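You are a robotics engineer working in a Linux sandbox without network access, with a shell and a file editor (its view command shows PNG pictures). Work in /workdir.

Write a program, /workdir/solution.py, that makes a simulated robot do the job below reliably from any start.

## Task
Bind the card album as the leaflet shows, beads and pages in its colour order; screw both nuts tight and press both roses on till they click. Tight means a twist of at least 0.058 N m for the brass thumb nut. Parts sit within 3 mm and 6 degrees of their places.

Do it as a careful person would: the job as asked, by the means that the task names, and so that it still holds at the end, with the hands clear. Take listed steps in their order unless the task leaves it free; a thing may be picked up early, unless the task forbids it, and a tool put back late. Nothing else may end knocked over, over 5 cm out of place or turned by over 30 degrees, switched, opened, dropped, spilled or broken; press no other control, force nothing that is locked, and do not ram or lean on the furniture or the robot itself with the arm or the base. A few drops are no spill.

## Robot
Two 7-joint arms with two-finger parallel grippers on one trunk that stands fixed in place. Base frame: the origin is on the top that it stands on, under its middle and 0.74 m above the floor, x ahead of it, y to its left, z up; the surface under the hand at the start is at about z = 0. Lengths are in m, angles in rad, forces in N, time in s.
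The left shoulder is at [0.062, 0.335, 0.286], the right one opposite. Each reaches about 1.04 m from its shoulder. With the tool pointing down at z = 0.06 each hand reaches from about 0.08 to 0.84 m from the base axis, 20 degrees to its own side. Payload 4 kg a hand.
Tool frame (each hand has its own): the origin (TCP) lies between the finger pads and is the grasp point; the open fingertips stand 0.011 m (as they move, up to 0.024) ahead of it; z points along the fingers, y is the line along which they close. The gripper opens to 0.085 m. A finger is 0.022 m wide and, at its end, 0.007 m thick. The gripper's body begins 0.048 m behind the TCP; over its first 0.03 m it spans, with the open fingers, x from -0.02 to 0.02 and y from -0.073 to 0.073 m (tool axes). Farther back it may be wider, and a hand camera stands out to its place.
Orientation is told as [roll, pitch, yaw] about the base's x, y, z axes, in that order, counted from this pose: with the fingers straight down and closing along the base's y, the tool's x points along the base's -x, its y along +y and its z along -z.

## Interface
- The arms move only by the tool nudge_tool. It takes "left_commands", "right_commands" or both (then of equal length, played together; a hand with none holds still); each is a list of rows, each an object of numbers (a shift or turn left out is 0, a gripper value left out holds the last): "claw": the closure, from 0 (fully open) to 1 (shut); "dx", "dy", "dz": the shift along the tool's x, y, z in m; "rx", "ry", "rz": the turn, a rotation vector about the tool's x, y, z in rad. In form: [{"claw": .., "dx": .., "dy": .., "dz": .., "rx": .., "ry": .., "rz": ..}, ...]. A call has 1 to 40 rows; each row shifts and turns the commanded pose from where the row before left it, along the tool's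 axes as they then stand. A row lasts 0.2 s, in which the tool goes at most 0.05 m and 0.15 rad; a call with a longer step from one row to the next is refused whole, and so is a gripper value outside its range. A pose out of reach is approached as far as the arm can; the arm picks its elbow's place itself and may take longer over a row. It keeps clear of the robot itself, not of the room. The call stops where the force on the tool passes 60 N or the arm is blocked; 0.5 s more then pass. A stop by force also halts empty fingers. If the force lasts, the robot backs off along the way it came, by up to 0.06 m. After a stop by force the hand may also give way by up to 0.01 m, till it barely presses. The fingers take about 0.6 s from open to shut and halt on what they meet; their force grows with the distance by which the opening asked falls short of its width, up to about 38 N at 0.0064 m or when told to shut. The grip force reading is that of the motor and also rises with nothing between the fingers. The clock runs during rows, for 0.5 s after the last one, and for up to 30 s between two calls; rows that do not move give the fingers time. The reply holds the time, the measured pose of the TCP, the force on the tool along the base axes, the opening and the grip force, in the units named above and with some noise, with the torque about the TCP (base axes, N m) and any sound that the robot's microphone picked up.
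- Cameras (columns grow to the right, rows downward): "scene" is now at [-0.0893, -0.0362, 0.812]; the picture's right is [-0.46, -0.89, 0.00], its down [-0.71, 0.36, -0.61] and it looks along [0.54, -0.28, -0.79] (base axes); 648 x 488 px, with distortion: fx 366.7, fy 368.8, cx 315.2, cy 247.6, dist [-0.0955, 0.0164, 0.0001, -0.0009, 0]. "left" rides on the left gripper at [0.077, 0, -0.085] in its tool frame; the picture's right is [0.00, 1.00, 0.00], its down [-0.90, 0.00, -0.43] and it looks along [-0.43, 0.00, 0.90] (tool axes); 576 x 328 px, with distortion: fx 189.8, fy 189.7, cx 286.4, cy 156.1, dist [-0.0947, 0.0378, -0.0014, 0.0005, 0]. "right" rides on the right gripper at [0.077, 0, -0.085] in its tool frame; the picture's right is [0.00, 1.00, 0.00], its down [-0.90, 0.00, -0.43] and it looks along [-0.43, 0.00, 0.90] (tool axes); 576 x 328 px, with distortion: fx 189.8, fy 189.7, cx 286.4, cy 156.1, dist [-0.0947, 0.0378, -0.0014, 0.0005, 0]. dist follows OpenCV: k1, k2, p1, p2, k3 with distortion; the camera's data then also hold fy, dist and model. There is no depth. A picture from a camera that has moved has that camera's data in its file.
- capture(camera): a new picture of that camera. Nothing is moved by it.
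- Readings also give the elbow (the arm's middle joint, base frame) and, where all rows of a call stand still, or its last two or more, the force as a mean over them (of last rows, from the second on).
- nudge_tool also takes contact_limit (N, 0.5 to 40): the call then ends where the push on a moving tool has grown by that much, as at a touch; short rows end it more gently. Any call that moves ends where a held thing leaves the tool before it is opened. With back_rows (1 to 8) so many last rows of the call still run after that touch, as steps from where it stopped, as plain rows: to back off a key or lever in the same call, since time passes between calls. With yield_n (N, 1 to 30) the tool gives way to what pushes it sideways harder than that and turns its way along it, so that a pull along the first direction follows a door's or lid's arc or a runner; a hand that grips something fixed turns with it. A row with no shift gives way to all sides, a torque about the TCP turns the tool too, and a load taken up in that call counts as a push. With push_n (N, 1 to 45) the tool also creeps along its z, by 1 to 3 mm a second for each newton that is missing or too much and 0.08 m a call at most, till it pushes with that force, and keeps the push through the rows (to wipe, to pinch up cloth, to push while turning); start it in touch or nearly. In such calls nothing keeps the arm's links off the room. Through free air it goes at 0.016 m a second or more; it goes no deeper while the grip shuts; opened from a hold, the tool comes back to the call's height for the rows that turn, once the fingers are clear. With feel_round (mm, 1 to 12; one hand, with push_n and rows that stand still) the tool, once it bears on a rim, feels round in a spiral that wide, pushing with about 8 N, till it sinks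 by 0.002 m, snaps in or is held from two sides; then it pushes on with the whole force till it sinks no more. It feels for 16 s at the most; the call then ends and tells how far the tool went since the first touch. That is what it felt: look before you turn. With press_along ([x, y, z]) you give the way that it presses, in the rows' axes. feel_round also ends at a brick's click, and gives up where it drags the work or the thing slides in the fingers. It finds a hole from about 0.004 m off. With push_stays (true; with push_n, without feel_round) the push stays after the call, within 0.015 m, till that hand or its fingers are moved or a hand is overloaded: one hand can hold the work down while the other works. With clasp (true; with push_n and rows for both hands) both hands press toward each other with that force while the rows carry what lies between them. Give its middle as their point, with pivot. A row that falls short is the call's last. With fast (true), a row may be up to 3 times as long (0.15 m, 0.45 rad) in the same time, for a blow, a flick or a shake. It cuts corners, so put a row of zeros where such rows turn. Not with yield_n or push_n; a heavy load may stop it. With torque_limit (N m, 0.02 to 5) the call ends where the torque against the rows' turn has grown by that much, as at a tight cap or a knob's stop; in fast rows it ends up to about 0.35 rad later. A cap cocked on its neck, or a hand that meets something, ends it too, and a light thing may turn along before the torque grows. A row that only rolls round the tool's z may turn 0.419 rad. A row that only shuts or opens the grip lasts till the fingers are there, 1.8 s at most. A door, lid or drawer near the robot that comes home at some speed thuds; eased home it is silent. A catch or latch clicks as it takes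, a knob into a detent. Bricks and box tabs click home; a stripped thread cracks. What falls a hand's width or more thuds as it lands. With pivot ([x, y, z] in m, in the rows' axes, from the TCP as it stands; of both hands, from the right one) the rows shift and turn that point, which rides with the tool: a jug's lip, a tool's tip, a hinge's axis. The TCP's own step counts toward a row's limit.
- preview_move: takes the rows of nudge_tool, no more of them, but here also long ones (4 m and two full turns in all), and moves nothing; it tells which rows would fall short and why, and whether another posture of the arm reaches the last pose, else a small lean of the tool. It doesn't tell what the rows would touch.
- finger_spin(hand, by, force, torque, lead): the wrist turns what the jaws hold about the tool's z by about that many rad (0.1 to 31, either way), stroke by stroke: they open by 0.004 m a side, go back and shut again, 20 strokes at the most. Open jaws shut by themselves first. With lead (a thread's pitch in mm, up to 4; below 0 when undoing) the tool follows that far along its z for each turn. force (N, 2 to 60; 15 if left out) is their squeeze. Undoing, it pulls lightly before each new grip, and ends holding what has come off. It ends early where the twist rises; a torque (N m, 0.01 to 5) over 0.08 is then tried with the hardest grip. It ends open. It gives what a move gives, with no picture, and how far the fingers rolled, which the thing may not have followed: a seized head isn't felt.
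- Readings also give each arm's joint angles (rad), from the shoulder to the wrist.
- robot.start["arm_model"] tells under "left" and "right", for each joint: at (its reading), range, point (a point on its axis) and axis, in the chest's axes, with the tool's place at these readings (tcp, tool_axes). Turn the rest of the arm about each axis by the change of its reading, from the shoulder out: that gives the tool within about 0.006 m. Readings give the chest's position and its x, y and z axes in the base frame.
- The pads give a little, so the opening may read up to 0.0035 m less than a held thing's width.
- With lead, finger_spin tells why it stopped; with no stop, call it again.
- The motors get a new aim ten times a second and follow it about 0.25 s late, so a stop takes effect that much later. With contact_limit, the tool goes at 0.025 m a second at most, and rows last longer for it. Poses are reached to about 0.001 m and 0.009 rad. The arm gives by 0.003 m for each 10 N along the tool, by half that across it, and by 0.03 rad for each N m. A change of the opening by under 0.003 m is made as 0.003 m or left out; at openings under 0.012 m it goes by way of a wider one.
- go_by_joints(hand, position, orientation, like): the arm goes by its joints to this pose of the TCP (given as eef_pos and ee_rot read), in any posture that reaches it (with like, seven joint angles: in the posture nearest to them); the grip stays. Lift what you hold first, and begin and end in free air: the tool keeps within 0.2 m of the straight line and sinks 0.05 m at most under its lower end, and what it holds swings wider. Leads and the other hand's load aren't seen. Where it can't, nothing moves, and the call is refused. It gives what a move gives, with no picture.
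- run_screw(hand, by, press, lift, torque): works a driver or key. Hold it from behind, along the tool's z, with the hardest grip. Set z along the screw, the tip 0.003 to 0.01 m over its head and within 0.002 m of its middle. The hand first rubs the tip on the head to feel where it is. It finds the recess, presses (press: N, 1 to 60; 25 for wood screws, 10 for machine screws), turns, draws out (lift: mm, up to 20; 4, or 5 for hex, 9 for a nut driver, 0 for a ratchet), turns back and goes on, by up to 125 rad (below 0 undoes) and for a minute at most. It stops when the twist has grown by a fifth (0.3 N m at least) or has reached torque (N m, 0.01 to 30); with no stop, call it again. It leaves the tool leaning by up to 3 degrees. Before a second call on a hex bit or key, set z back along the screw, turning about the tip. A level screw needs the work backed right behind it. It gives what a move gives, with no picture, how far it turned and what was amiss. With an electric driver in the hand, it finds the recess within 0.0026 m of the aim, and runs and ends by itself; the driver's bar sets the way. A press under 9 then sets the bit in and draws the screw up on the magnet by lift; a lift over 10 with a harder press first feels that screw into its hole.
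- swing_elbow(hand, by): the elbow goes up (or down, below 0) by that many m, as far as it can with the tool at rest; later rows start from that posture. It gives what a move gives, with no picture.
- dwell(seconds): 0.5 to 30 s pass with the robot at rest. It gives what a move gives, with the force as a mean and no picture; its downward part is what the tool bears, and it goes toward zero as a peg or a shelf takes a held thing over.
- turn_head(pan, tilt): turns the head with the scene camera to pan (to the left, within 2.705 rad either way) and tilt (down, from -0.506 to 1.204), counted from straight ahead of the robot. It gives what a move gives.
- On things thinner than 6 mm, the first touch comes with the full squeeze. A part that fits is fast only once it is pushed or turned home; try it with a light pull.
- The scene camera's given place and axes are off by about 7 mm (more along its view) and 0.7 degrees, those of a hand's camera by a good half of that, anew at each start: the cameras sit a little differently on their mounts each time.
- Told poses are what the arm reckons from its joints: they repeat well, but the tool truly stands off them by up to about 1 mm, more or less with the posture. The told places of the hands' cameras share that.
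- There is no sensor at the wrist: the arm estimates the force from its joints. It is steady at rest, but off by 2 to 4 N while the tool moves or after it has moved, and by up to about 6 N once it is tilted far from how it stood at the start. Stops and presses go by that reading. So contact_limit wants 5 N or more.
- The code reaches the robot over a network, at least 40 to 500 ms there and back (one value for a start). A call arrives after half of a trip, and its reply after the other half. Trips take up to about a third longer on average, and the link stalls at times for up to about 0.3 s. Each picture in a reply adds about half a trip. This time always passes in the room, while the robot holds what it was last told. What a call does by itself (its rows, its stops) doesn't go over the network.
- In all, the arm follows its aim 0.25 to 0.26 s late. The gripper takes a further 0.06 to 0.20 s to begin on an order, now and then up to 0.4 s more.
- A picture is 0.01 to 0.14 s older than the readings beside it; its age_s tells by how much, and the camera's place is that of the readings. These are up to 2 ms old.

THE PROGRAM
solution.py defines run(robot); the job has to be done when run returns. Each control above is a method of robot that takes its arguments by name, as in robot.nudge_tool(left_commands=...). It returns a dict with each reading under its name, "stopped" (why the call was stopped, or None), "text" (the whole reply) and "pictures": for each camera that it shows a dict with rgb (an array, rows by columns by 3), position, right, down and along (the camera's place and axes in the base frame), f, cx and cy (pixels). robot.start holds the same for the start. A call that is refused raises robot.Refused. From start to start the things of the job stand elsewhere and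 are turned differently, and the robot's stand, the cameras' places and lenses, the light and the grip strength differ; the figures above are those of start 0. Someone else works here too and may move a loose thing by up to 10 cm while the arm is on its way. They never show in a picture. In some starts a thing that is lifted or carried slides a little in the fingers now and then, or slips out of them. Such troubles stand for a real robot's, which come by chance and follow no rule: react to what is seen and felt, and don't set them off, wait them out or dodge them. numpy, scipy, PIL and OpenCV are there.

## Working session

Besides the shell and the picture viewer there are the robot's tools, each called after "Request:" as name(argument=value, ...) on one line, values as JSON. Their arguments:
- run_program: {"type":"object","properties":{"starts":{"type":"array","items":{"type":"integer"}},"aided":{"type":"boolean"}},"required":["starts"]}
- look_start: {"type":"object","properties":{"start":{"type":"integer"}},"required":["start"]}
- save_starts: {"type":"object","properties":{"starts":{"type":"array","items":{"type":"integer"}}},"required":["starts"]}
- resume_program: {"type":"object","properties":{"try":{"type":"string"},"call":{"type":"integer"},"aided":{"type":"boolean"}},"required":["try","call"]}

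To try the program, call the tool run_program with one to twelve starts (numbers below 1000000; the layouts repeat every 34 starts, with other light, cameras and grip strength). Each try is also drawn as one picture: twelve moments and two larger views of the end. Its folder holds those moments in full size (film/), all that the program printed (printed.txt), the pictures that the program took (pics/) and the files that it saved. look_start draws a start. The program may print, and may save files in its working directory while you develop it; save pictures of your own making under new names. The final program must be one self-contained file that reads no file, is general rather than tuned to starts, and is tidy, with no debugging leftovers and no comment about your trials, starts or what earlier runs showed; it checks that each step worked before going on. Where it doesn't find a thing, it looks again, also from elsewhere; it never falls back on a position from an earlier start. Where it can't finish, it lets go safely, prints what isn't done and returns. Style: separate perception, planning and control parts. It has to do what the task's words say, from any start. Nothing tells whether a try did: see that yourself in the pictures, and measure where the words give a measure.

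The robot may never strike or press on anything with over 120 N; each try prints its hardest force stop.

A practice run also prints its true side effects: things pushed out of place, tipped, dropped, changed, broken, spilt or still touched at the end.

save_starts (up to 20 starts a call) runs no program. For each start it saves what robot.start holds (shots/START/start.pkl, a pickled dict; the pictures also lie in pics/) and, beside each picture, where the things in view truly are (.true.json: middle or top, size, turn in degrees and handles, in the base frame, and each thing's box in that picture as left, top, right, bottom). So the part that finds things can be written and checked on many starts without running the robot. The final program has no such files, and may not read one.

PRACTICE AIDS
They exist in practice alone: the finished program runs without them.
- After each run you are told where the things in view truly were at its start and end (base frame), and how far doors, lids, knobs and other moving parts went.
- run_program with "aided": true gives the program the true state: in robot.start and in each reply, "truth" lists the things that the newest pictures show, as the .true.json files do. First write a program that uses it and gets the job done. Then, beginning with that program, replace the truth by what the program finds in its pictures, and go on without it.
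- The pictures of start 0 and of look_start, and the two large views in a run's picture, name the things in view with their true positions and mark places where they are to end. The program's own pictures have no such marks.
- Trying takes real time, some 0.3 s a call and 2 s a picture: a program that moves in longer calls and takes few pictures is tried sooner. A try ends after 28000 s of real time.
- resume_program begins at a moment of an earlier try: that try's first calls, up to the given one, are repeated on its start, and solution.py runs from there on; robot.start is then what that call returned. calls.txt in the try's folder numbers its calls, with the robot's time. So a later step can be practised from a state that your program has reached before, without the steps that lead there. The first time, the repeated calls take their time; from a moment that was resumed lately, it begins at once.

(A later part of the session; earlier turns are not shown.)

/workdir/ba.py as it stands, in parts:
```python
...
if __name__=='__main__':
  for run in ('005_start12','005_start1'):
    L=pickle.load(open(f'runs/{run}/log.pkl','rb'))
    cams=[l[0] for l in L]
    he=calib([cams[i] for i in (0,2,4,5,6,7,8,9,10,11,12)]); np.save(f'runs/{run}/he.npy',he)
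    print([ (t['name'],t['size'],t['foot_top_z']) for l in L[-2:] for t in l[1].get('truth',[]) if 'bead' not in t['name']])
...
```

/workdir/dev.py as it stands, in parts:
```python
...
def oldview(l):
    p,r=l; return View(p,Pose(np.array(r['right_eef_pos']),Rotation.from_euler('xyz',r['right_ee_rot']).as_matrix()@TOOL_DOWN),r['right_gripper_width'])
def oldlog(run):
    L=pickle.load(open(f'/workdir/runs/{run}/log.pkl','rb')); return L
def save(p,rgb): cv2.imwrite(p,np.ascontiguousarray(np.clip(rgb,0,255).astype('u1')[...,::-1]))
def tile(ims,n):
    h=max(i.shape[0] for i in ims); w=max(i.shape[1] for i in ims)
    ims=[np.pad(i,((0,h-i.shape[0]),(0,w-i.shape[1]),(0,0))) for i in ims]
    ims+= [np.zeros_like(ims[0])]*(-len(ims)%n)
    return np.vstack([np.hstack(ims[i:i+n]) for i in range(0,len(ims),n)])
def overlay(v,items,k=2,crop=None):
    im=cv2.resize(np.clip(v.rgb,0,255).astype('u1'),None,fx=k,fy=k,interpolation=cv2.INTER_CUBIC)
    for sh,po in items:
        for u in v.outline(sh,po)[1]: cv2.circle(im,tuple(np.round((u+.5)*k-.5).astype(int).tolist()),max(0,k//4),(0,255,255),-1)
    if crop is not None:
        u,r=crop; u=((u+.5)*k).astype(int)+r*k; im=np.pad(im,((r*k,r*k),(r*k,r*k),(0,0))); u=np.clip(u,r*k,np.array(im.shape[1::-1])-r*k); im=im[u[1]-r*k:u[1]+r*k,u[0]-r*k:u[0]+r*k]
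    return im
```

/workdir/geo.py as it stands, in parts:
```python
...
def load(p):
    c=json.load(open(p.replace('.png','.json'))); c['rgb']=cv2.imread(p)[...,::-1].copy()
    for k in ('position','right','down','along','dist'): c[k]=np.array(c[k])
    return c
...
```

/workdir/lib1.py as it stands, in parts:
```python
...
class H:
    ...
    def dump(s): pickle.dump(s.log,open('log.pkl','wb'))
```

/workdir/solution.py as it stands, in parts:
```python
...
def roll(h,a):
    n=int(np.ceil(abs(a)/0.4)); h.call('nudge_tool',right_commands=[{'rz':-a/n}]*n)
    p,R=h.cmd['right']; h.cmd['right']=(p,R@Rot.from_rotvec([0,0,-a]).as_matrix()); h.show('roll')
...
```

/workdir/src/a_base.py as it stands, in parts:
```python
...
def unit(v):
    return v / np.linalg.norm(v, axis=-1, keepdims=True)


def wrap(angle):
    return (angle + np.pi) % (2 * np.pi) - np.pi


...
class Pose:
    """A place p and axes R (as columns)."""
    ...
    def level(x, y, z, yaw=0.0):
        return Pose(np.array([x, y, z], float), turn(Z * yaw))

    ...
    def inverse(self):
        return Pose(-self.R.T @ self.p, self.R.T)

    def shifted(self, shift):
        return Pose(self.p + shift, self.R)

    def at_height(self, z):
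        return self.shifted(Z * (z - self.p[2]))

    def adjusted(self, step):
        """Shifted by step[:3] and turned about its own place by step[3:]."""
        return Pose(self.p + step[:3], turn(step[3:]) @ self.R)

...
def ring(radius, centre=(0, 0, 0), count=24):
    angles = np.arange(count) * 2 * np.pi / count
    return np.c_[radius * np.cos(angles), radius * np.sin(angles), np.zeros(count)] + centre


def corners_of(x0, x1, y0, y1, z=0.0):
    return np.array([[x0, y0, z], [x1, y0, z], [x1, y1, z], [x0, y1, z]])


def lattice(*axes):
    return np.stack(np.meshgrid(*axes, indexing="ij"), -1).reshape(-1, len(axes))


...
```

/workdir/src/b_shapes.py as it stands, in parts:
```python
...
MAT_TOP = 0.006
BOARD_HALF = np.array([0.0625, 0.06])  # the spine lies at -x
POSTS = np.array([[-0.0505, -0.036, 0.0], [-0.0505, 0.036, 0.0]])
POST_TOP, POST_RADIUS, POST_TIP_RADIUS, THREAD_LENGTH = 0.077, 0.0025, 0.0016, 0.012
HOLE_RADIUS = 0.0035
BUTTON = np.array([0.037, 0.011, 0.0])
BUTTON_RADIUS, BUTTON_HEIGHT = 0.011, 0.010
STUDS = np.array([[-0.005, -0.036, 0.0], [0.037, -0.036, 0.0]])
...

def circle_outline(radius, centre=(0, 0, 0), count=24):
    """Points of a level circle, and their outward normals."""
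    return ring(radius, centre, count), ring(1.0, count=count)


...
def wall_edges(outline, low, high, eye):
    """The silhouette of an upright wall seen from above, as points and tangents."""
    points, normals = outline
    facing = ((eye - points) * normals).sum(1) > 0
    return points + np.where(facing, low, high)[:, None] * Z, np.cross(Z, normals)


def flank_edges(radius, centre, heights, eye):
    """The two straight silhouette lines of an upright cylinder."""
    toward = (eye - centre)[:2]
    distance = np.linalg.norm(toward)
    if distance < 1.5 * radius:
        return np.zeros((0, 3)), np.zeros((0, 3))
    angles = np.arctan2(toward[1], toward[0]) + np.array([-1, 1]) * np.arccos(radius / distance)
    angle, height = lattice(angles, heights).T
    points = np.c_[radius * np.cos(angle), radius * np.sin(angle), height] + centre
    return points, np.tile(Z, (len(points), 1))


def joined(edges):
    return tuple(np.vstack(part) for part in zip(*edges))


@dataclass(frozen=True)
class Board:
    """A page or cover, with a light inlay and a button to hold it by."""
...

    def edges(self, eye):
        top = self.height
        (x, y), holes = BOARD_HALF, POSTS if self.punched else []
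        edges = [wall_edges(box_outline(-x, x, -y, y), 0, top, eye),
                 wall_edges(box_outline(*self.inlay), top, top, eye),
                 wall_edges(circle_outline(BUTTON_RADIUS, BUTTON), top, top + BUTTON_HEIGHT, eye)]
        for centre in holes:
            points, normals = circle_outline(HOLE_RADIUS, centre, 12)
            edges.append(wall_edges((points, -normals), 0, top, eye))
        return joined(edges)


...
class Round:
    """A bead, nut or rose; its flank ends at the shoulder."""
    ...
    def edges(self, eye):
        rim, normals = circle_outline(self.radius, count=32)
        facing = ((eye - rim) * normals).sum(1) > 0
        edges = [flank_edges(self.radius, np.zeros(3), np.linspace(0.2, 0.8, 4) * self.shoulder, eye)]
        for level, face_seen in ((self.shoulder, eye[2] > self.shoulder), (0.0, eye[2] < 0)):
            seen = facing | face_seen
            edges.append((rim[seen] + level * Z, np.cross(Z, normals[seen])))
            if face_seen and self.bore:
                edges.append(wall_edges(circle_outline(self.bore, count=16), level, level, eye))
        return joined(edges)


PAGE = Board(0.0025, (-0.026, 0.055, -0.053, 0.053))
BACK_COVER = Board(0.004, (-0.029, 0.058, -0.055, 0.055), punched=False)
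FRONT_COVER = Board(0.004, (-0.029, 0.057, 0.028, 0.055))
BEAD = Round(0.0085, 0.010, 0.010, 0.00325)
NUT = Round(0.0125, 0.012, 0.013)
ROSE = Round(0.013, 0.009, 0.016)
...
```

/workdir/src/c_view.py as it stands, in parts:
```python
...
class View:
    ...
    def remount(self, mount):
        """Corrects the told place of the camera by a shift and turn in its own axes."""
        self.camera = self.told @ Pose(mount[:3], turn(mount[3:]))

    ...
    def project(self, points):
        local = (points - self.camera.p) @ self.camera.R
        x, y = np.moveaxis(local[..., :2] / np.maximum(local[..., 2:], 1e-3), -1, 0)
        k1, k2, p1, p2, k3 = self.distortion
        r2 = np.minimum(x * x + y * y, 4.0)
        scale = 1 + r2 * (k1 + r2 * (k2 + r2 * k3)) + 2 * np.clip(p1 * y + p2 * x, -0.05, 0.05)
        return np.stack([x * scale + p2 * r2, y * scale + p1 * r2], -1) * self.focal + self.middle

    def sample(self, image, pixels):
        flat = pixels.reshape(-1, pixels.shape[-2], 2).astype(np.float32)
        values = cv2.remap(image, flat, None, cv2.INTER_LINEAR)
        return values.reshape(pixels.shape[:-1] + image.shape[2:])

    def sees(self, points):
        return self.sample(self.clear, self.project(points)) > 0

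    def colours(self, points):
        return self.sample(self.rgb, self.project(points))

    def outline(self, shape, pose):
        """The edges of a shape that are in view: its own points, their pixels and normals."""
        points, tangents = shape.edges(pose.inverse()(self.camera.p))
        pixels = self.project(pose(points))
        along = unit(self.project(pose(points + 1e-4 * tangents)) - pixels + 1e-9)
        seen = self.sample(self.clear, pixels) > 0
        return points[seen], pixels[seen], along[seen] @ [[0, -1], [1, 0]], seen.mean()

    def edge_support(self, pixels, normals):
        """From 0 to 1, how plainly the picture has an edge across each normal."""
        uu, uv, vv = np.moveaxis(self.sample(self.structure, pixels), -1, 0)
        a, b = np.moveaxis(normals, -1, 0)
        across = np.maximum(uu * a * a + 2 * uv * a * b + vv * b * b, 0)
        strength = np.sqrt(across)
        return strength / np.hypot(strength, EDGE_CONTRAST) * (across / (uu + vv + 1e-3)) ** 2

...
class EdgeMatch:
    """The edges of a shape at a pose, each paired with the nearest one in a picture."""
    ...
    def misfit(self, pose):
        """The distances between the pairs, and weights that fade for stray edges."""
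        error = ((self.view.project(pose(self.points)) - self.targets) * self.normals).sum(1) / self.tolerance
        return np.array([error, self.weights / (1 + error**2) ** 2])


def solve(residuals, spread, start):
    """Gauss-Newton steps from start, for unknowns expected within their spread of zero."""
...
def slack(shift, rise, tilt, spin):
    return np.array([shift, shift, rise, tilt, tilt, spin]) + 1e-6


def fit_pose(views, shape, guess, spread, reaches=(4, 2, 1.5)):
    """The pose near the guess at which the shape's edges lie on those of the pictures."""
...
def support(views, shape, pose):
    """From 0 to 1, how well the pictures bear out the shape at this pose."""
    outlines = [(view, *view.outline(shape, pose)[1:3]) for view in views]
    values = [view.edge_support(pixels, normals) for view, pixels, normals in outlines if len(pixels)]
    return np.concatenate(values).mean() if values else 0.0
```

View /workdir/v/a.png

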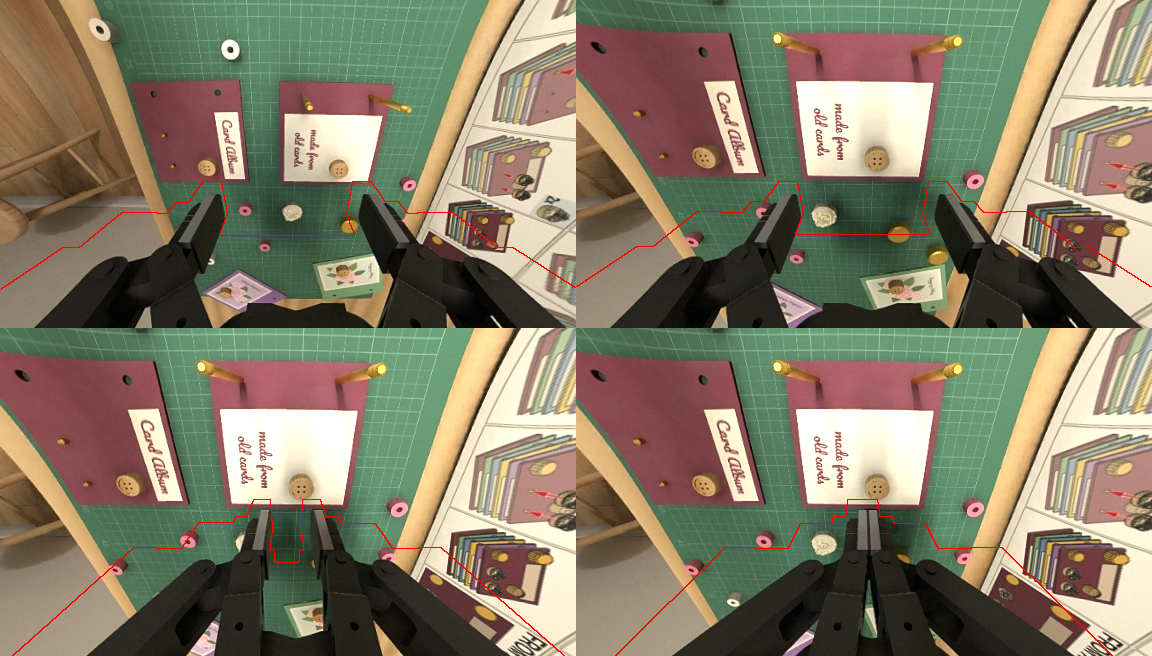

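```bash
cd /workdir; cat > src/d_boards.py <<'E'


# ======================================================================================
# Perception: boards, and the camera's place on the hand
# ======================================================================================

WORK_AREA = np.array([[0.08, -0.46], [1.04, 0.08]])
PAGE_HUES = {"yellow page": 48, "green page": 110, "blue page": 210, "purple page": 275, "cover": 340}


@dataclass(eq=False)
class Thing:
    kind: str
    shape: object
    pose: Pose
    score: float = 1.0

    @property
    def handle(self):
        """The round piece that the fingers take, and its pose."""
        if isinstance(self.shape, Round):
            return self.shape, self.pose
        return KNOB, self.pose @ Pose(BUTTON + self.shape.height * Z)

    @property
    def middle(self):
        return self.pose(Z * self.shape.height / 2)


class GroundMap:
    """A picture laid out flat on a level plane; rows run along x, columns along y."""

    def __init__(self, view, height, cell, steepest=1.0):
        camera = view.camera.p
        radius = (camera[2] - height) * np.tan(steepest)
        low, high = np.clip([camera[:2] - radius, camera[:2] + radius], *WORK_AREA)
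        xs, ys = (np.arange(a, max(b, a + 2 * cell), cell) for a, b in zip(low, high))
        self.points = lattice(xs, ys, [height]).reshape(len(xs), len(ys), 3)
        pixels = view.project(self.points)
        self.rgb = view.sample(view.rgb, pixels)
        self.seen = (view.sample(view.clear, pixels) > 0) & (
            np.linalg.norm(self.points[..., :2] - camera[:2], axis=-1) < radius)


def peaks(score, least, apart):
    """The indices of the local maxima over a least score, the best first."""
    found = np.argwhere((score >= cv2.dilate(score, np.ones((apart, apart)))) & (score > least))
    return [tuple(index) for index in found[np.argsort(-score[tuple(found.T)])]]


def square_candidates(view, height, cell=0.002):
    """Level poses, up to quarter turns, at which edges form a square of a board's size."""
    ground = GroundMap(view, height, cell, steepest=1.15)
    dx, dy = (cv2.Sobel(ground.rgb, cv2.CV_32F, *order, scale=0.125) for order in ((0, 1), (1, 0)))
    seen = cv2.erode(ground.seen.astype(np.uint8), np.ones((3, 3)), borderValue=0) > 0
    energy = (dx * dx + dy * dy).sum(2) + 1e-3
    half, size = BOARD_HALF.mean() / cell, int(np.linalg.norm(BOARD_HALF) / cell) + 2
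    yaws = np.radians(np.arange(0, 90, 3))
    scores = np.zeros((len(yaws),) + seen.shape, np.float32)
    for score, yaw in zip(scores, yaws):
        for angle in (yaw, yaw + np.pi / 2):
            c, s = np.cos(angle), np.sin(angle)
            across = ((c * dx + s * dy) ** 2).sum(2)
            edge = np.sqrt(across / (across + EDGE_CONTRAST**2)) * (across / energy) ** 4
            edge = np.where(seen, cv2.dilate(edge.astype(np.float32), np.ones((2, 2))) - 0.3, 0)
            sides = lattice([-half, half], np.linspace(-half, half, 80)) @ [[c, s], [-s, c]]
            kernel = np.zeros((2 * size + 1,) * 2, np.float32)
            np.add.at(kernel, tuple(np.round(sides + size).astype(int).T), 0.5 / len(sides))
            score += cv2.filter2D(edge.astype(np.float32), -1, kernel, borderType=cv2.BORDER_CONSTANT)
    return [Pose.level(*ground.points[index], yaws[scores[:, index[0], index[1]].argmax()])
            for index in peaks(scores.max(0), 0.15, 15)[:8]]


def best_shift(view, shape, pose, shifts):
    """Of the given shifts of a pose, the one that the picture bears out best, with its score."""
    points, _, normals, share = view.outline(shape, pose)
    if share < 0.4:
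        return 0.0, pose
    scores = view.edge_support(view.project(pose(points) + shifts[:, None]), normals).mean(1)
    return scores.max(), pose.shifted(shifts[scores.argmax()])


def hue_of(colour):
    return cv2.cvtColor(np.float32([[colour]]), cv2.COLOR_RGB2HSV)[0, 0, 0]


def margin_colour(view, pose):
    """The colour of a board's bare margin at the spine."""
    points = pose(lattice(np.linspace(-0.058, -0.036, 4), np.linspace(-0.054, 0.054, 16), [0.003]))
    seen = view.sees(points)
    return np.median(view.colours(points)[seen], 0) if seen.sum() > 8 else None


def find_boards(view, ground=MAT_TOP):
    """The pages and covers in a picture that lie about level at this height."""
    shifts = lattice(*[np.linspace(-0.009, 0.009, 13)] * 2, [0.0])
    boards = []
    for square in square_candidates(view, ground + PAGE.height):
        guesses = [(*best_shift(view, shape, square.at_height(ground) @ Pose.level(0, 0, 0, yaw), shifts), shape)
                   for shape in (PAGE, BACK_COVER, FRONT_COVER) for yaw in np.arange(4) * np.pi / 2]
        guesses.sort(key=lambda guess: -guess[0])
        fits = [(shape, fit_pose([view], shape, pose, slack(0.005, 0.003, 0.03, 0.05), (3, 2)))
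                for score, pose, shape in guesses[:4] if score > max(0.2, 0.6 * guesses[0][0])]
        boards += [Thing("board", shape, pose, support([view], shape, pose)) for shape, pose in fits]
    return distinct([board for board in boards if board.score > 0.45], 0.07)


def distinct(things, apart):
    """Of things that stand at one place, only the best."""
    kept = []
    for thing in sorted(things, key=lambda thing: -thing.score):
        if all(np.linalg.norm((thing.middle - other.middle)[:2]) > apart for other in kept):
            kept.append(thing)
    return kept
E
sed -i 's/^ROSE = .*/&\nKNOB = Round(BUTTON_RADIUS, BUTTON_HEIGHT, BUTTON_HEIGHT)/' src/b_shapes.py
cat > t1.py <<'E'
from dev import *
L=oldlog(sys.argv[1])
ims=[]
for i in (0,1,2,3,4,5,6):
    v=oldview(L[i]); t=time.time(); B=find_boards(v); print(i,round(time.time()-t,2),[(['page','back','front'][[PAGE,BACK_COVER,FRONT_COVER].index(b.shape)],b.pose.p,round(np.degrees(b.pose.yaw)),round(float(b.score),2)) for b in B])
    ims.append(overlay(v,[(b.shape,b.pose) for b in B],1))
save('v/a.png',tile(ims,2))
E
python t1.py 006_start2; python t1.py 006_start31
```

```text
0 1.42 [('page', array([ 0.2937, -0.1248,  0.0067]), 2, 0.93), ('back', array([ 0.2708, -0.2859,  0.0053]), -96, 0.92)]
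1 1.58 [('back', array([ 0.5241, -0.157 ,  0.0061]), 109, 0.85), ('front', array([ 0.5099, -0.3317,  0.0066]), -169, 0.75), ('back', array([0.5079, 0.0706, 0.0058]), -92, 0.46)]
2 1.42 [('back', array([ 0.5231, -0.1554,  0.0056]), 109, 0.92), ('front', array([ 0.5085, -0.3306,  0.0062]), -169, 0.81)]
3 1.5 [('back', array([ 0.8891, -0.1087,  0.0021]), -86, 0.83), ('page', array([ 0.8803, -0.2824,  0.0074]), -144, 0.8)]
4 1.4 [('back', array([ 0.5241, -0.1552,  0.0059]), 109, 0.88), ('front', array([ 0.5098, -0.3296,  0.0068]), -169, 0.81)]
5 1.24 [('back', array([ 0.5235, -0.1489,  0.005 ]), 109, 0.86), ('front', array([ 0.5097, -0.3238,  0.0053]), -169, 0.85), ('back', array([0.5512, 0.0779, 0.0052]), 89, 0.5)]
6 1.47 [('back', array([ 0.2617, -0.2818,  0.0034]), -96, 0.88), ('back', array([ 0.5213, -0.1528,  0.0068]), 109, 0.87), ('page', array([ 0.8792, -0.2806,  0.0044]), -144, 0.81), ('front', array([ 0.5064, -0.3292,  0.0036]), -169, 0.79)]
0 1.03 [('page', array([ 0.1872, -0.1245,  0.0107]), 2, 0.92), ('page', array([ 0.19  , -0.2835,  0.0111]), -2, 0.89), ('back', array([ 0.4799, -0.1676,  0.0086]), 89, 0.86), ('front', array([ 0.472 , -0.3207,  0.0051]), 0, 0.58), ('back', array([0.3024, 0.0645, 0.0046]), -90, 0.51)]
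1 1.25 [('back', array([ 0.4788, -0.1679,  0.0082]), 90, 0.86), ('front', array([ 0.466 , -0.3151,  0.0078]), 2, 0.79)]
2 1.51 [('page', array([ 0.7921, -0.0555,  0.0082]), -163, 0.87), ('back', array([ 0.7753, -0.2419,  0.0063]), -94, 0.81)]
3 1.19 [('page', array([ 0.7731, -0.2421,  0.0048]), -95, 0.83), ('page', array([ 0.7917, -0.056 ,  0.0032]), -163, 0.79), ('page', array([ 0.7626, -0.3245,  0.0047]), -91, 0.48)]
4 1.28 [('back', array([ 0.478 , -0.1676,  0.0073]), 90, 0.86), ('front', array([ 0.4656, -0.3147,  0.0073]), 2, 0.85)]
5 1.2 [('back', array([ 0.4885, -0.1652,  0.0086]), 89, 0.87), ('front', array([ 0.4747, -0.3128,  0.0061]), 2, 0.82)]
6 1.23 [('back', array([ 0.4816, -0.1608,  0.0083]), 89, 0.88), ('back', array([ 0.1852, -0.2803,  0.0037]), -2, 0.87), ('back', array([ 0.779 , -0.234 ,  0.0049]), -95, 0.83), ('front', array([ 0.4679, -0.3088,  0.0062]), 2, 0.7)]
```

View /workdir/v/a.png

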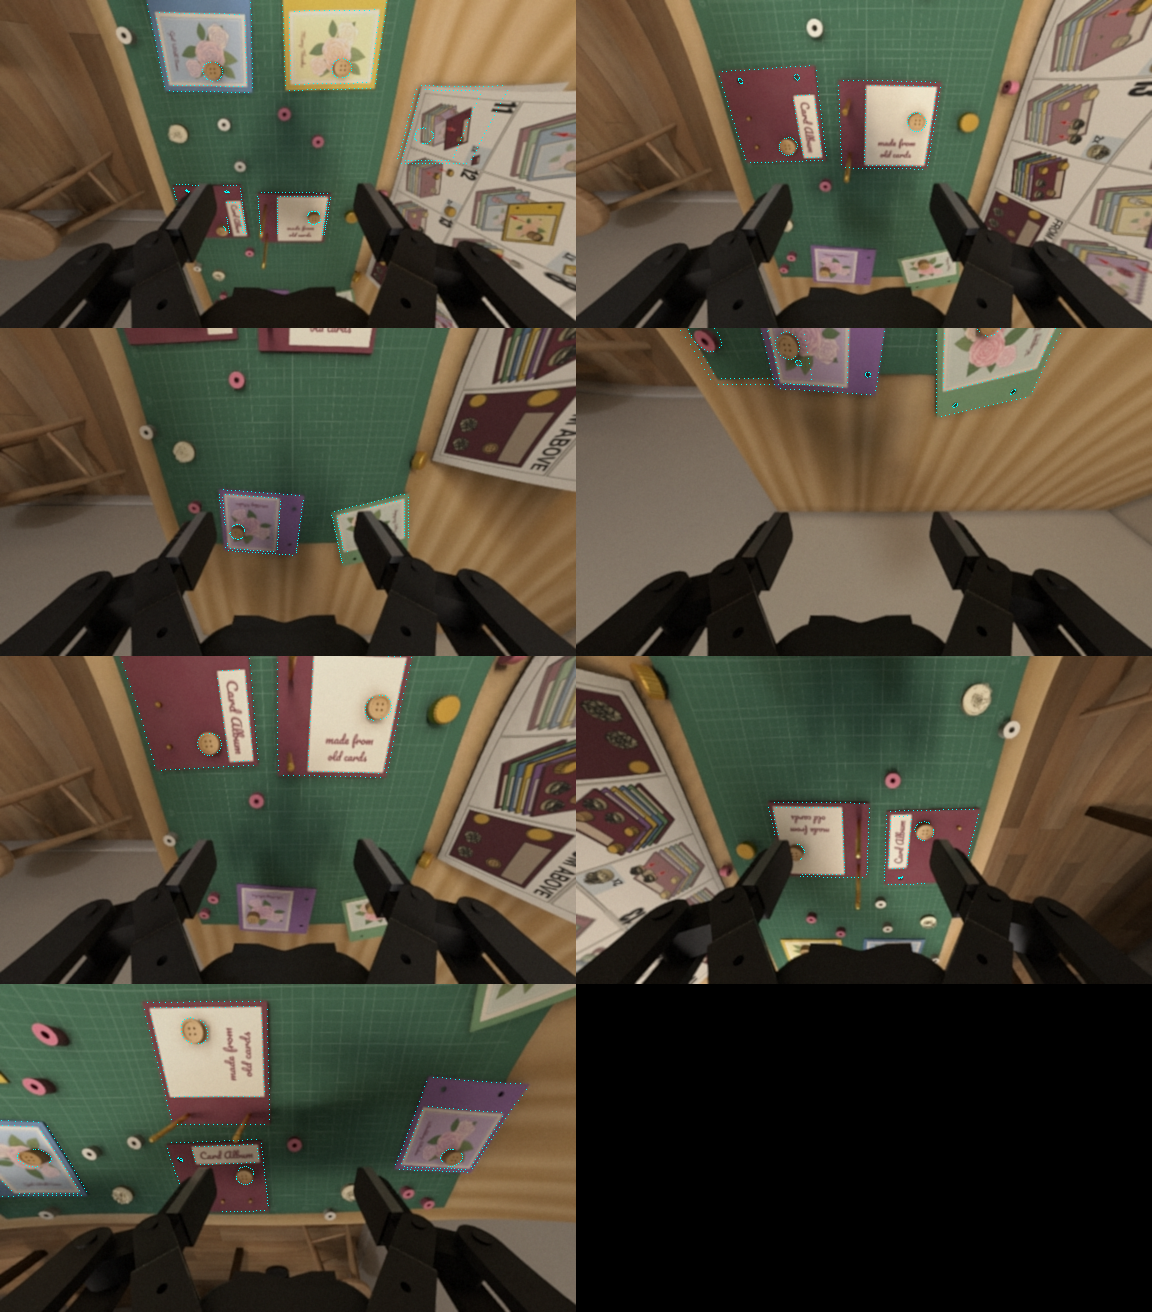

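```bash
cd /workdir; python - <<'E'
s=open('src/d_boards.py').read()
a=s.index('def find_boards'); b=s.index('def distinct')
s=s[:a]+'''def name_board(view, pose):
    """What a board is called by its margin's colour; both covers are of one colour."""
    points = pose(lattice(np.linspace(-0.058, -0.036, 4), np.linspace(-0.054, 0.054, 16), [PAGE.height]))
    seen = view.sees(points)
    if seen.sum() < 8:
        return None
    hue = hue_of(np.median(view.colours(points)[seen], 0))
    return min(BOARD_HUES, key=lambda name: abs(wrap(np.radians(hue - BOARD_HUES[name]))))


def find_boards(view, ground=MAT_TOP):
    """The pages and covers in a picture that lie about level at this height."""
    shifts = lattice(*[np.linspace(-0.009, 0.009, 13)] * 2, [0.0])
    boards = []
    for square in square_candidates(view, ground + PAGE.height):
        guesses = []
        for quarter in range(4):
            pose = square.at_height(ground) @ Pose.level(0, 0, 0, quarter * np.pi / 2)
            name = name_board(view, pose)
            for kind in {None: [], "cover": ["back cover", "front cover"]}.get(name, [name]):
                guesses.append((*best_shift(view, SHAPES[kind], pose, shifts), kind))
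        guesses.sort(key=lambda guess: -guess[0])
        for score, pose, kind in guesses[:3]:
            if score > max(0.3, 0.7 * guesses[0][0]):
                pose = fit_pose([view], SHAPES[kind], pose, slack(0.005, 0.003, 0.03, 0.05), (3, 2))
                boards.append(Thing(kind, pose, support([view], SHAPES[kind], pose)))
    return distinct([board for board in boards if board.score > 0.62], 0.07)


'''+s[b:]
a=s.index('def margin_colour'); b=s.index('def name_board'); s=s[:a]+s[b:]
s=s.replace('PAGE_HUES','BOARD_HUES').replace('''    shape: object
    pose: Pose
    score: float = 1.0
''','''    pose: Pose
    score: float = 1.0

    @property
    def shape(self):
        return SHAPES[self.kind]
''')
s+='''

def calibrate_mount(sightings):
    """The camera's error of place that makes all sightings (view, board) of each board agree."""
    boards = distinct([board for _, board in sightings], 0.02)
    owners = [int(np.argmin([np.linalg.norm(board.pose.p - other.pose.p) for other in boards]))
              for _, board in sightings]
    spread = np.r_[[0.004] * 3, [0.007] * 3, np.tile(slack(0.01, 0.0003, 0.003, 0.03), len(boards))]
    for index, board in enumerate(boards):
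        if board.kind.endswith("page"):
            spread[6 * index + 8:6 * index + 11] = 0.001, 0.03, 0.03

    def poses(x):
        for view, _ in sightings:
            view.remount(x[:6])
        level = [Pose.level(*board.pose.p[:2], MAT_TOP, board.pose.yaw) for board in boards]
        placed = [pose.adjusted(step) for pose, step in zip(level, x[6:].reshape(-1, 6))]
        return [placed[owner] for owner in owners]

    matches = [EdgeMatch(view, board.shape, board.pose, 1.5) for view, board in sightings]
    x = np.zeros(len(spread))
    for tolerance in (20.0, 3.0, 0.8):
        for match in matches:
            match.tolerance = tolerance
        x = solve(lambda x: np.hstack([match.misfit(pose) for match, pose in zip(matches, poses(x))]), spread, x)
    return x[:6], poses(x), matches
'''
open('src/d_boards.py','w').write(s)
s=open('src/b_shapes.py').read()
s=s.replace('''KNOB = Round(BUTTON_RADIUS, BUTTON_HEIGHT, BUTTON_HEIGHT)''','''KNOB = Round(BUTTON_RADIUS, BUTTON_HEIGHT, BUTTON_HEIGHT)
SHAPES = {"back cover": BACK_COVER, "front cover": FRONT_COVER, "nut": NUT, "rose": ROSE,
          "pink bead": BEAD, "white bead": BEAD,
          "green page": PAGE, "blue page": PAGE, "yellow page": PAGE, "purple page": PAGE}''')
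open('src/b_shapes.py','w').write(s)
E
cat > t2.py <<'E'
from dev import *
out={}
for run in ['005_start12','005_start1']+['006_start%d'%s for s in (2,7,16,31,33,25)]:
    L=oldlog(run); idx=(2,3,4,5,6,7,8,9,10,11,12,13) if '005' in run else (0,1,2,3,4,5,6)
    V=[oldview(L[i]) for i in idx]; S=[(v,b) for v in V for b in find_boards(v)]
    t=time.time(); m,P,M=calibrate_mount(S)
    e=np.concatenate([x.misfit(p)[0]*x.tolerance for x,p in zip(M,P)])
    print(run,len(S),m*1e3,np.median(abs(e)).round(3),round(time.time()-t,1),sorted(set(b.kind for v,b in S)))
    if '005' in run: print('  sift',np.load(f'runs/{run}/he.npy')*1e3)
    out[run]=(m,[(idx[V.index(v)],b.kind,p.p,p.R) for (v,b),p in zip(S,P)])
pickle.dump(out,open('cal.pkl','wb'))
E
python t2.py
```

```text
005_start12 32 [-2.0549 -1.7139  3.1957  1.734  -5.1584  1.4041] 0.308 1.2 ['back cover', 'blue page', 'front cover', 'green page', 'purple page', 'yellow page']
  sift [-2.5854 -1.6696  3.7437  1.8484 -2.9728  0.8757]
005_start1 31 [ 2.5089 -4.0068  1.2845  3.9244  1.2508  0.1242] 0.345 1.2 ['back cover', 'blue page', 'front cover', 'green page', 'purple page', 'yellow page']
  sift [ 1.9728 -3.8239  1.5863  3.7586  3.4521 -0.36  ]
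006_start2 16 [ 1.3984 -1.0504  0.6026 -3.9621  7.633  -3.6319] 0.345 0.8 ['back cover', 'blue page', 'front cover', 'green page', 'purple page', 'yellow page']
006_start7 16 [-4.2046  2.2315 -0.8833 10.085   7.3981  2.3646] 0.295 0.6 ['back cover', 'blue page', 'front cover', 'green page', 'purple page', 'yellow page']
006_start16 16 [ 0.5918 -1.6282 -2.4833 -1.2318 -0.7981  1.0985] 0.335 0.6 ['back cover', 'blue page', 'front cover', 'green page', 'purple page', 'yellow page']
006_start31 17 [-0.0779  5.4235  5.059   6.2714  5.2903  6.4606] 0.352 0.7 ['back cover', 'blue page', 'front cover', 'green page', 'purple page', 'yellow page']
006_start33 16 [ 1.0534  1.1432 -2.9342  1.4793 -6.9736 -4.1223] 0.306 0.6 ['back cover', 'blue page', 'front cover', 'green page', 'purple page', 'yellow page']
006_start25 16 [-3.6033 -1.2796 -6.4681  2.1131 -2.0091 -0.5788] 0.31 0.6 ['back cover', 'blue page', 'front cover', 'green page', 'purple page', 'yellow page']
```

```bash
cd /workdir; cat > t3.py <<'E'
from dev import *
cal=pickle.load(open('cal.pkl','rb'))
S=[]
for run,(m,ss) in cal.items():
    L=oldlog(run); V={}
    for i,k,p,R in ss:
        if i not in V: V[i]=oldview(L[i]); V[i].remount(m)
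        if np.linalg.norm(V[i].camera.p-p)<0.3: S.append((V[i],k,Pose(p,R)))
def box(x0,x1,y0,y1,n=14):
    C=corners_of(x0,x1,y0,y1)
    return np.vstack([np.linspace(a,b,n+2)[1:-1] for a,b in zip(C,np.roll(C,-1,0))]),np.vstack([np.tile(np.cross(unit(b-a),Z),(n,1)) for a,b in zip(C,np.roll(C,-1,0))])
class G:
    def __init__(s,g,punched): s.g=g; s.pu=punched
    def edges(s,eye):
        h,x0,x1,y0,y1,bx,by,br,bh,hx,hy,hr,X0,Y0=s.g
        e=[wall_edges(box(-X0,X0,-Y0,Y0),0,h,eye),wall_edges(box(x0,x1,y0,y1),h,h,eye),wall_edges(circle_outline(br,(bx,by,0)),h,h+bh,eye)]
        if s.pu:
            for c in (-hy,hy):
                p,n=circle_outline(hr,(hx,c,0),12); e.append(wall_edges((p,-n),0,h,eye))
        return joined(e)
for name in ('back','front','page'):
    sub=[s for s in S if name in s[1]]; sh=SHAPES[sub[0][1]]
    g=np.r_[sh.height,sh.inlay,BUTTON[:2],BUTTON_RADIUS,BUTTON_HEIGHT,-.0505,.036,HOLE_RADIUS,.0625,.06]
    for it in range(6):
        A=[];b=[];E=[]
        for v,k,p0 in sub:
            sp=slack(.003,.0005,.003 if name!='page' else .01,.02)
            p=fit_pose([v],G(g,sh.punched),p0,sp,(2,1.5)); eye=p.inverse()(v.camera.p)
            m=EdgeMatch(v,G(g,sh.punched),p,1.5); seen=v.sees(p(G(g,sh.punched).edges(eye)[0]))
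            if seen.sum()!=len(m.points): continue
            e,w=m.misfit(p); J=[]; Jp=[(m.misfit(p.adjusted(d*1e-3))[0]-e)*1e3 for d in np.diag(sp)]
            for d in np.eye(len(g))*1e-7:
                m.points=G(g+d,sh.punched).edges(eye)[0][seen]; J.append((m.misfit(p)[0]-e)/1e-7)
            J=np.clip(np.array(J),-1e4,1e4);Jp=np.array(Jp); W=np.diag(w); W=W-W@Jp.T@np.linalg.solve(Jp@W@Jp.T+np.eye(6),Jp@W)
            A.append(J@W@J.T); b.append(J@W@e); E.append(e*m.tolerance)
        g=g-np.linalg.solve(sum(A)+np.eye(len(g))*1e5,sum(b))
    print(name,len(sub),np.median(abs(np.concatenate(E))).round(3),dict(zip('h x0 x1 y0 y1 bx by br bh hx hy hr X Y'.split(),(g*1e3).round(2).tolist())))
E
python t3.py
```

```text
back 47 0.142 {'h': 1.21, 'x0': -29.64, 'x1': 58.43, 'y0': -55.31, 'y1': 55.32, 'bx': 36.95, 'by': 12.19, 'br': 11.21, 'bh': 8.65, 'hx': -50.5, 'hy': 36.0, 'hr': 3.5, 'X': 63.4, 'Y': 60.89}
front 45 0.171 {'h': 3.24, 'x0': -29.31, 'x1': 57.65, 'y0': 28.67, 'y1': 55.32, 'bx': 36.16, 'by': 11.91, 'br': 10.83, 'bh': 9.62, 'hx': -50.29, 'hy': 36.11, 'hr': 3.47, 'X': 62.55, 'Y': 60.07}
page 17 0.11 {'h': 0.25, 'x0': -27.2, 'x1': 55.72, 'y0': -53.66, 'y1': 53.68, 'bx': 36.63, 'by': 12.13, 'br': 11.09, 'bh': 8.26, 'hx': -50.36, 'hy': 36.37, 'hr': 3.29, 'X': 62.91, 'Y': 60.41}
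```

```bash
cd /workdir; sed -i 's/np.eye(len(g))\*1e5/np.diag([1e5]*12+[1e16]*2)/; s/sp=slack(.003,.0005,/sp=slack(.003,.002,/; s/A=\[\];b=\[\];E=\[\]/A=[];b=[];E=[];zz=[]/; s/E.append(e\*m.tolerance)/E.append(e*m.tolerance); zz.append(p.p[2])/; s/print(name,len(sub),/print(name,len(sub),np.median(zz).round(4),/' t3.py; python t3.py
cat > t1.py <<'E'
from dev import *
cal=pickle.load(open('cal.pkl','rb'))
L=oldlog('005_start12'); m,ss=cal['005_start12']
ims=[]
v=oldview(L[13]); v.remount(m)
T=[(SHAPES[k],Pose(p,R)) for i,k,p,R in ss if i==13]
im=overlay(v,T,4)[:800,:1700]
save('v/a.png',im)
E
python t1.py
```

```text
back 47 0.0074 0.138 {'h': 2.79, 'x0': -29.23, 'x1': 57.61, 'y0': -54.55, 'y1': 54.52, 'bx': 36.43, 'by': 11.99, 'br': 11.06, 'bh': 8.53, 'hx': -50.5, 'hy': 36.0, 'hr': 3.5, 'X': 62.5, 'Y': 60.0}
front 45 0.0059 0.165 {'h': 3.32, 'x0': -29.29, 'x1': 57.6, 'y0': 28.67, 'y1': 55.3, 'bx': 36.13, 'by': 11.91, 'br': 10.82, 'bh': 9.6, 'hx': -50.27, 'hy': 36.09, 'hr': 3.48, 'X': 62.5, 'Y': 60.0}
page 17 0.0078 0.11 {'h': 0.43, 'x0': -27.06, 'x1': 55.35, 'y0': -53.31, 'y1': 53.33, 'bx': 36.38, 'by': 12.06, 'br': 11.02, 'bh': 8.18, 'hx': -50.05, 'hy': 36.13, 'hr': 3.28, 'X': 62.5, 'Y': 60.0}
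```

View /workdir/v/a.png

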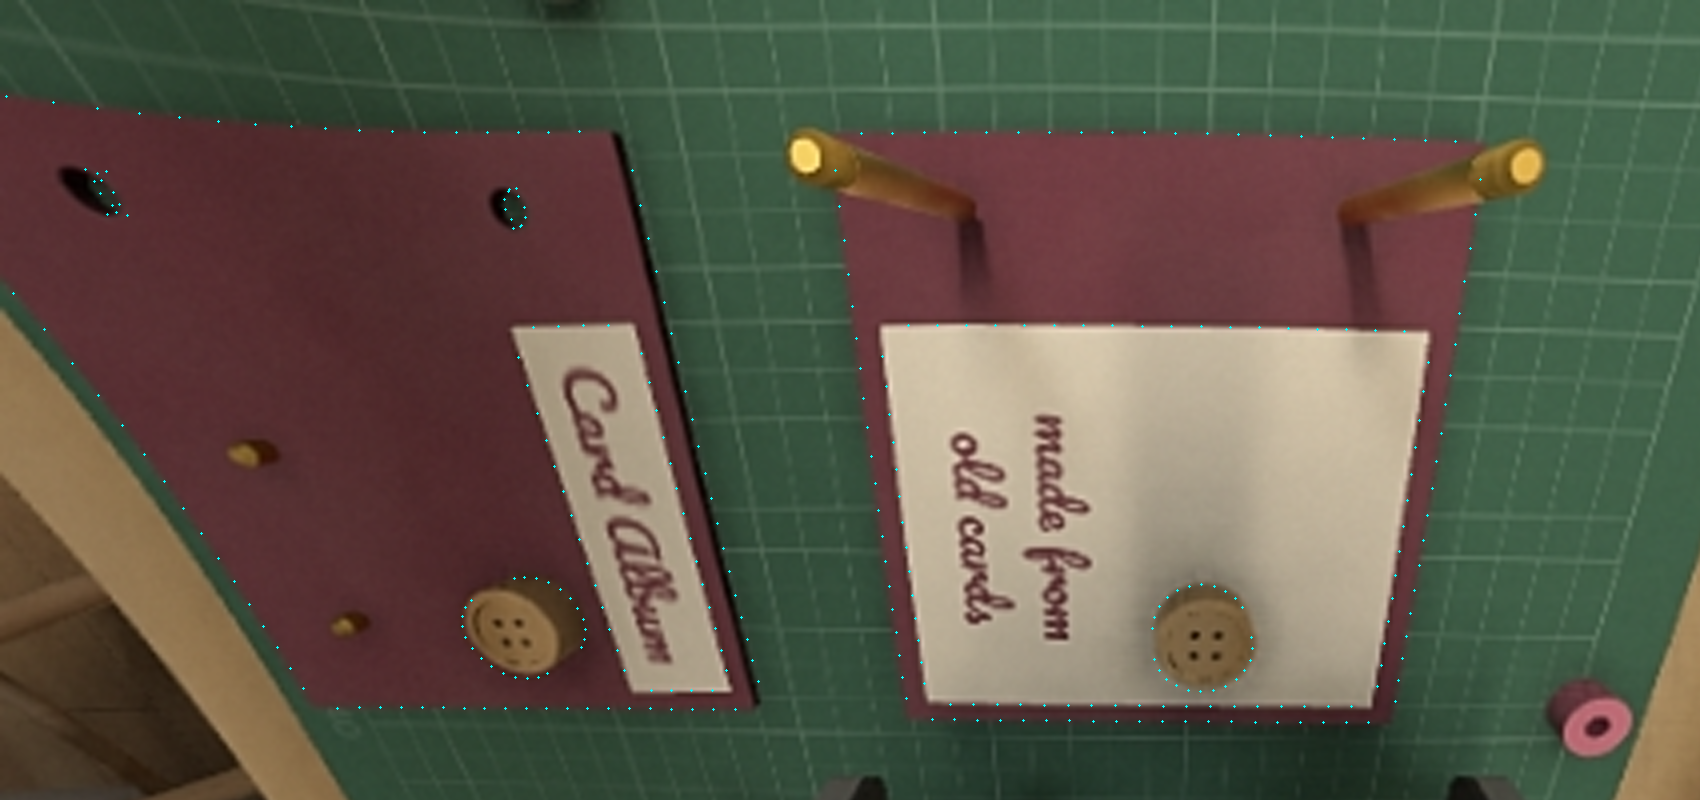

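```bash
cd /workdir; python - <<'E'
s=open('src/b_shapes.py').read()
a=s.index('def circle_outline'); b=s.index('def flank_edges')
s=s[:a]+'''def circle_edges(radius, centre, count=24):
    """The points of a level circle, and their tangents."""
    return ring(radius, centre, count), np.cross(Z, ring(1.0, count=count))


def rectangle_edges(x0, x1, y0, y1, z, spacing=0.006):
    corners = corners_of(x0, x1, y0, y1, z)
    sides = [np.linspace(start, end, int(np.linalg.norm(end - start) / spacing) + 2)[1:-1]
             for start, end in zip(corners, np.roll(corners, -1, 0))]
    return joined([(side, np.tile(unit(side[-1] - side[0]), (len(side), 1))) for side in sides])


def facing(edges, eye):
    """How squarely the wall under each edge point faces the eye, as a cosine."""
    points, tangents = edges
    return (unit(eye - points) * np.cross(tangents, Z)).sum(1)


def only(edges, chosen):
    return edges[0][chosen], edges[1][chosen]


'''+s[b:]
a=s.index('    def edges(self, eye):\n        top'); b=s.index('@dataclass(frozen=True)\nclass Round')
s=s[:a]+'''    def edges(self, eye):
        (x, y), top = BOARD_HALF, self.height
        rim = rectangle_edges(-x, x, -y, y, top)
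        button = circle_edges(BUTTON_RADIUS, BUTTON + top * Z)
        button[0][facing(button, eye) < 0, 2] += BUTTON_HEIGHT
        holes = [circle_edges(HOLE_RADIUS, centre + top * Z, 12) for centre in POSTS if self.punched]
        return joined([only(rim, facing(rim, eye) < 0.2), rectangle_edges(*self.inlay, top), button, *holes])


'''+s[b:]
a=s.index('        rim, normals = circle_outline'); b=s.index('PAGE = ')
s=s[:a]+'''        edges = [flank_edges(self.radius, np.zeros(3), np.linspace(0.2, 0.8, 4) * self.shoulder, eye)]
        for level, face_seen in ((self.shoulder, eye[2] > self.shoulder), (0.0, eye[2] < 0)):
            rim = circle_edges(self.radius, level * Z, 32)
            edges.append(only(rim, face_seen | (facing(rim, eye) > 0.15)))
            if face_seen and self.bore:
                edges.append(circle_edges(self.bore, level * Z, 16))
        return joined(edges)


'''+s[b:]
s=s.replace('BUTTON = np.array([0.037, 0.011, 0.0])','BUTTON = np.array([0.0364, 0.012, 0.0])')
s=s.replace('(-0.026, 0.055, -0.053, 0.053)','(-0.0271, 0.0554, -0.0533, 0.0533)').replace('(-0.029, 0.058, -0.055, 0.055)','(-0.0293, 0.0577, -0.0547, 0.0547)').replace('(-0.029, 0.057, 0.028, 0.055)','(-0.0293, 0.0577, 0.0287, 0.0553)')
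open('src/b_shapes.py','w').write(s)
s=open('t3.py').read()
a=s.index("        e=[wall_edges"); b=s.index("for name in")
s=s[:a]+'''        def bx_(*a):
            p,n=box(*a); return p+h*Z,np.cross(Z,n)
        rim=bx_(-X0,X0,-Y0,Y0); keep=(unit(eye-box(-.0625,.0625,-.06,.06)[0])*np.cross(rim[1],Z)).sum(1)<.2
        b=circle_edges(br,(bx,by,h)); b[0][facing(circle_edges(.011,BUTTON),eye)<0,2]+=bh
        return joined([only(rim,keep),bx_(x0,x1,y0,y1),b]+[circle_edges(hr,(hx,c,h),12) for c in (-hy,hy) if s.pu])
'''+s[b:]
s=s.replace('[1e5]*12+','[1e16]+[1e5]*11+')
open('t3.py','w').write(s)
E
python t2.py; python t3.py
```

```text
005_start12 32 [-2.1025 -1.7958  3.2287  1.2947 -4.925   1.0833] 0.213 1.2 ['back cover', 'blue page', 'front cover', 'green page', 'purple page', 'yellow page']
  sift [-2.5854 -1.6696  3.7437  1.8484 -2.9728  0.8757]
005_start1 29 [ 2.5164 -3.8722  1.3601  4.3206  1.2448 -0.5484] 0.243 1.1 ['back cover', 'blue page', 'front cover', 'green page', 'purple page', 'yellow page']
  sift [ 1.9728 -3.8239  1.5863  3.7586  3.4521 -0.36  ]
006_start2 16 [ 1.0064 -0.5952  0.7187 -2.9175  9.2582 -4.3366] 0.225 0.7 ['back cover', 'blue page', 'front cover', 'green page', 'purple page', 'yellow page']
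006_start7 16 [-4.1713  2.2005 -1.0557  9.2665  7.4885  2.1606] 0.198 0.6 ['back cover', 'blue page', 'front cover', 'green page', 'purple page', 'yellow page']
006_start16 16 [ 0.7721 -1.9188 -2.5541 -2.7051 -1.2653  0.7866] 0.233 0.6 ['back cover', 'blue page', 'front cover', 'green page', 'purple page', 'yellow page']
006_start31 18 [0.1186 5.9362 5.0746 7.7842 4.7883 6.7406] 0.236 0.8 ['back cover', 'blue page', 'front cover', 'green page', 'purple page', 'yellow page']
006_start33 16 [ 1.2157  0.965  -3.0142  0.229  -7.3813 -4.3498] 0.193 0.6 ['back cover', 'blue page', 'front cover', 'green page', 'purple page', 'yellow page']
006_start25 16 [-3.3887 -1.3743 -6.5771  1.2474 -2.7069 -0.5873] 0.193 0.7 ['back cover', 'blue page', 'front cover', 'green page', 'purple page', 'yellow page']
back 47 0.0067 0.13 {'h': 4.0, 'x0': -29.24, 'x1': 57.59, 'y0': -54.45, 'y1': 54.51, 'bx': 36.39, 'by': 12.07, 'br': 11.05, 'bh': 8.56, 'hx': -50.5, 'hy': 36.0, 'hr': 3.5, 'X': 62.5, 'Y': 60.0}
front 45 0.0053 0.136 {'h': 4.0, 'x0': -29.24, 'x1': 57.55, 'y0': 28.78, 'y1': 55.38, 'bx': 36.12, 'by': 12.08, 'br': 10.81, 'bh': 9.66, 'hx': -50.09, 'hy': 36.12, 'hr': 3.32, 'X': 62.5, 'Y': 60.0}
page 17 0.006 0.107 {'h': 2.5, 'x0': -27.05, 'x1': 55.36, 'y0': -53.3, 'y1': 53.32, 'bx': 36.39, 'by': 12.06, 'br': 11.02, 'bh': 8.16, 'hx': -50.05, 'hy': 36.1, 'hr': 3.24, 'X': 62.5, 'Y': 60.0}
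```

```bash
cd /workdir; sed -i 's/-0.0505/-0.05/g; s/HOLE_RADIUS = 0.0035/HOLE_RADIUS = 0.00325/; s/BACK_COVER = Board(0.004, (-0.0293, 0.0577, -0.0547, 0.0547)/BACK_COVER = Board(0.0045, (-0.0292, 0.0576, -0.0545, 0.0545)/; s/FRONT_COVER = Board(0.004, (-0.0293, 0.0577, 0.0287, 0.0553))/FRONT_COVER = Board(0.0035, (-0.0292, 0.0576, 0.0288, 0.0554))/' src/b_shapes.py; python t2.py >/dev/null
cat > t1.py <<'E'
from dev import *
cal=pickle.load(open('cal.pkl','rb'))
ims=[]
for run in ('005_start12','005_start1'):
  L=oldlog(run); m,ss=cal[run]
  P=[Pose(p,R) for i,k,p,R in ss if k=='back cover'][0]; F=[Pose(p,R) for i,k,p,R in ss if k=='front cover'][0]
  for i in (4,5,6,7,8,9,12,13):
    v=oldview(L[i]); v.remount(m)
    for c in (P(POSTS[0]),P(POSTS[1])):
        d=unit((v.camera.p-c)*[1,1,0]); s=np.cross(Z,d)
        g=lattice(np.arange(.084,.05,-.0001),np.arange(-.004,.004,.0001)); pts=(c+g[:,:1]*Z+g[:,1:]*s).reshape(-1,80,3)
        im=v.colours(pts); im[70,::4]=[0,255,255]; im[::10,15]=im[::10,65]=im[::10,40]=[0,255,255]; ims.append(im)
  for i in (4,5,6,7,8,9,12,13):
    v=oldview(L[i]); v.remount(m)
    for c in (F(STUDS[0]),F(STUDS[1])):
        d=unit((v.camera.p-c)*[1,1,0]); s=np.cross(Z,d)
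        g=lattice(np.arange(.0185,-.0055,-.0001),np.arange(-.004,.004,.0001)); pts=(c+g[:,:1]*Z+g[:,1:]*s).reshape(-1,80,3)
        im=v.colours(pts); im[150,::4]=[0,255,255]; im[::10,20]=im[::10,60]=im[::10,40]=[0,255,255]; ims.append(im)
save('v/a.png',tile(ims,16)*1.2)
E
python t1.py
```

```text
(no output)
```

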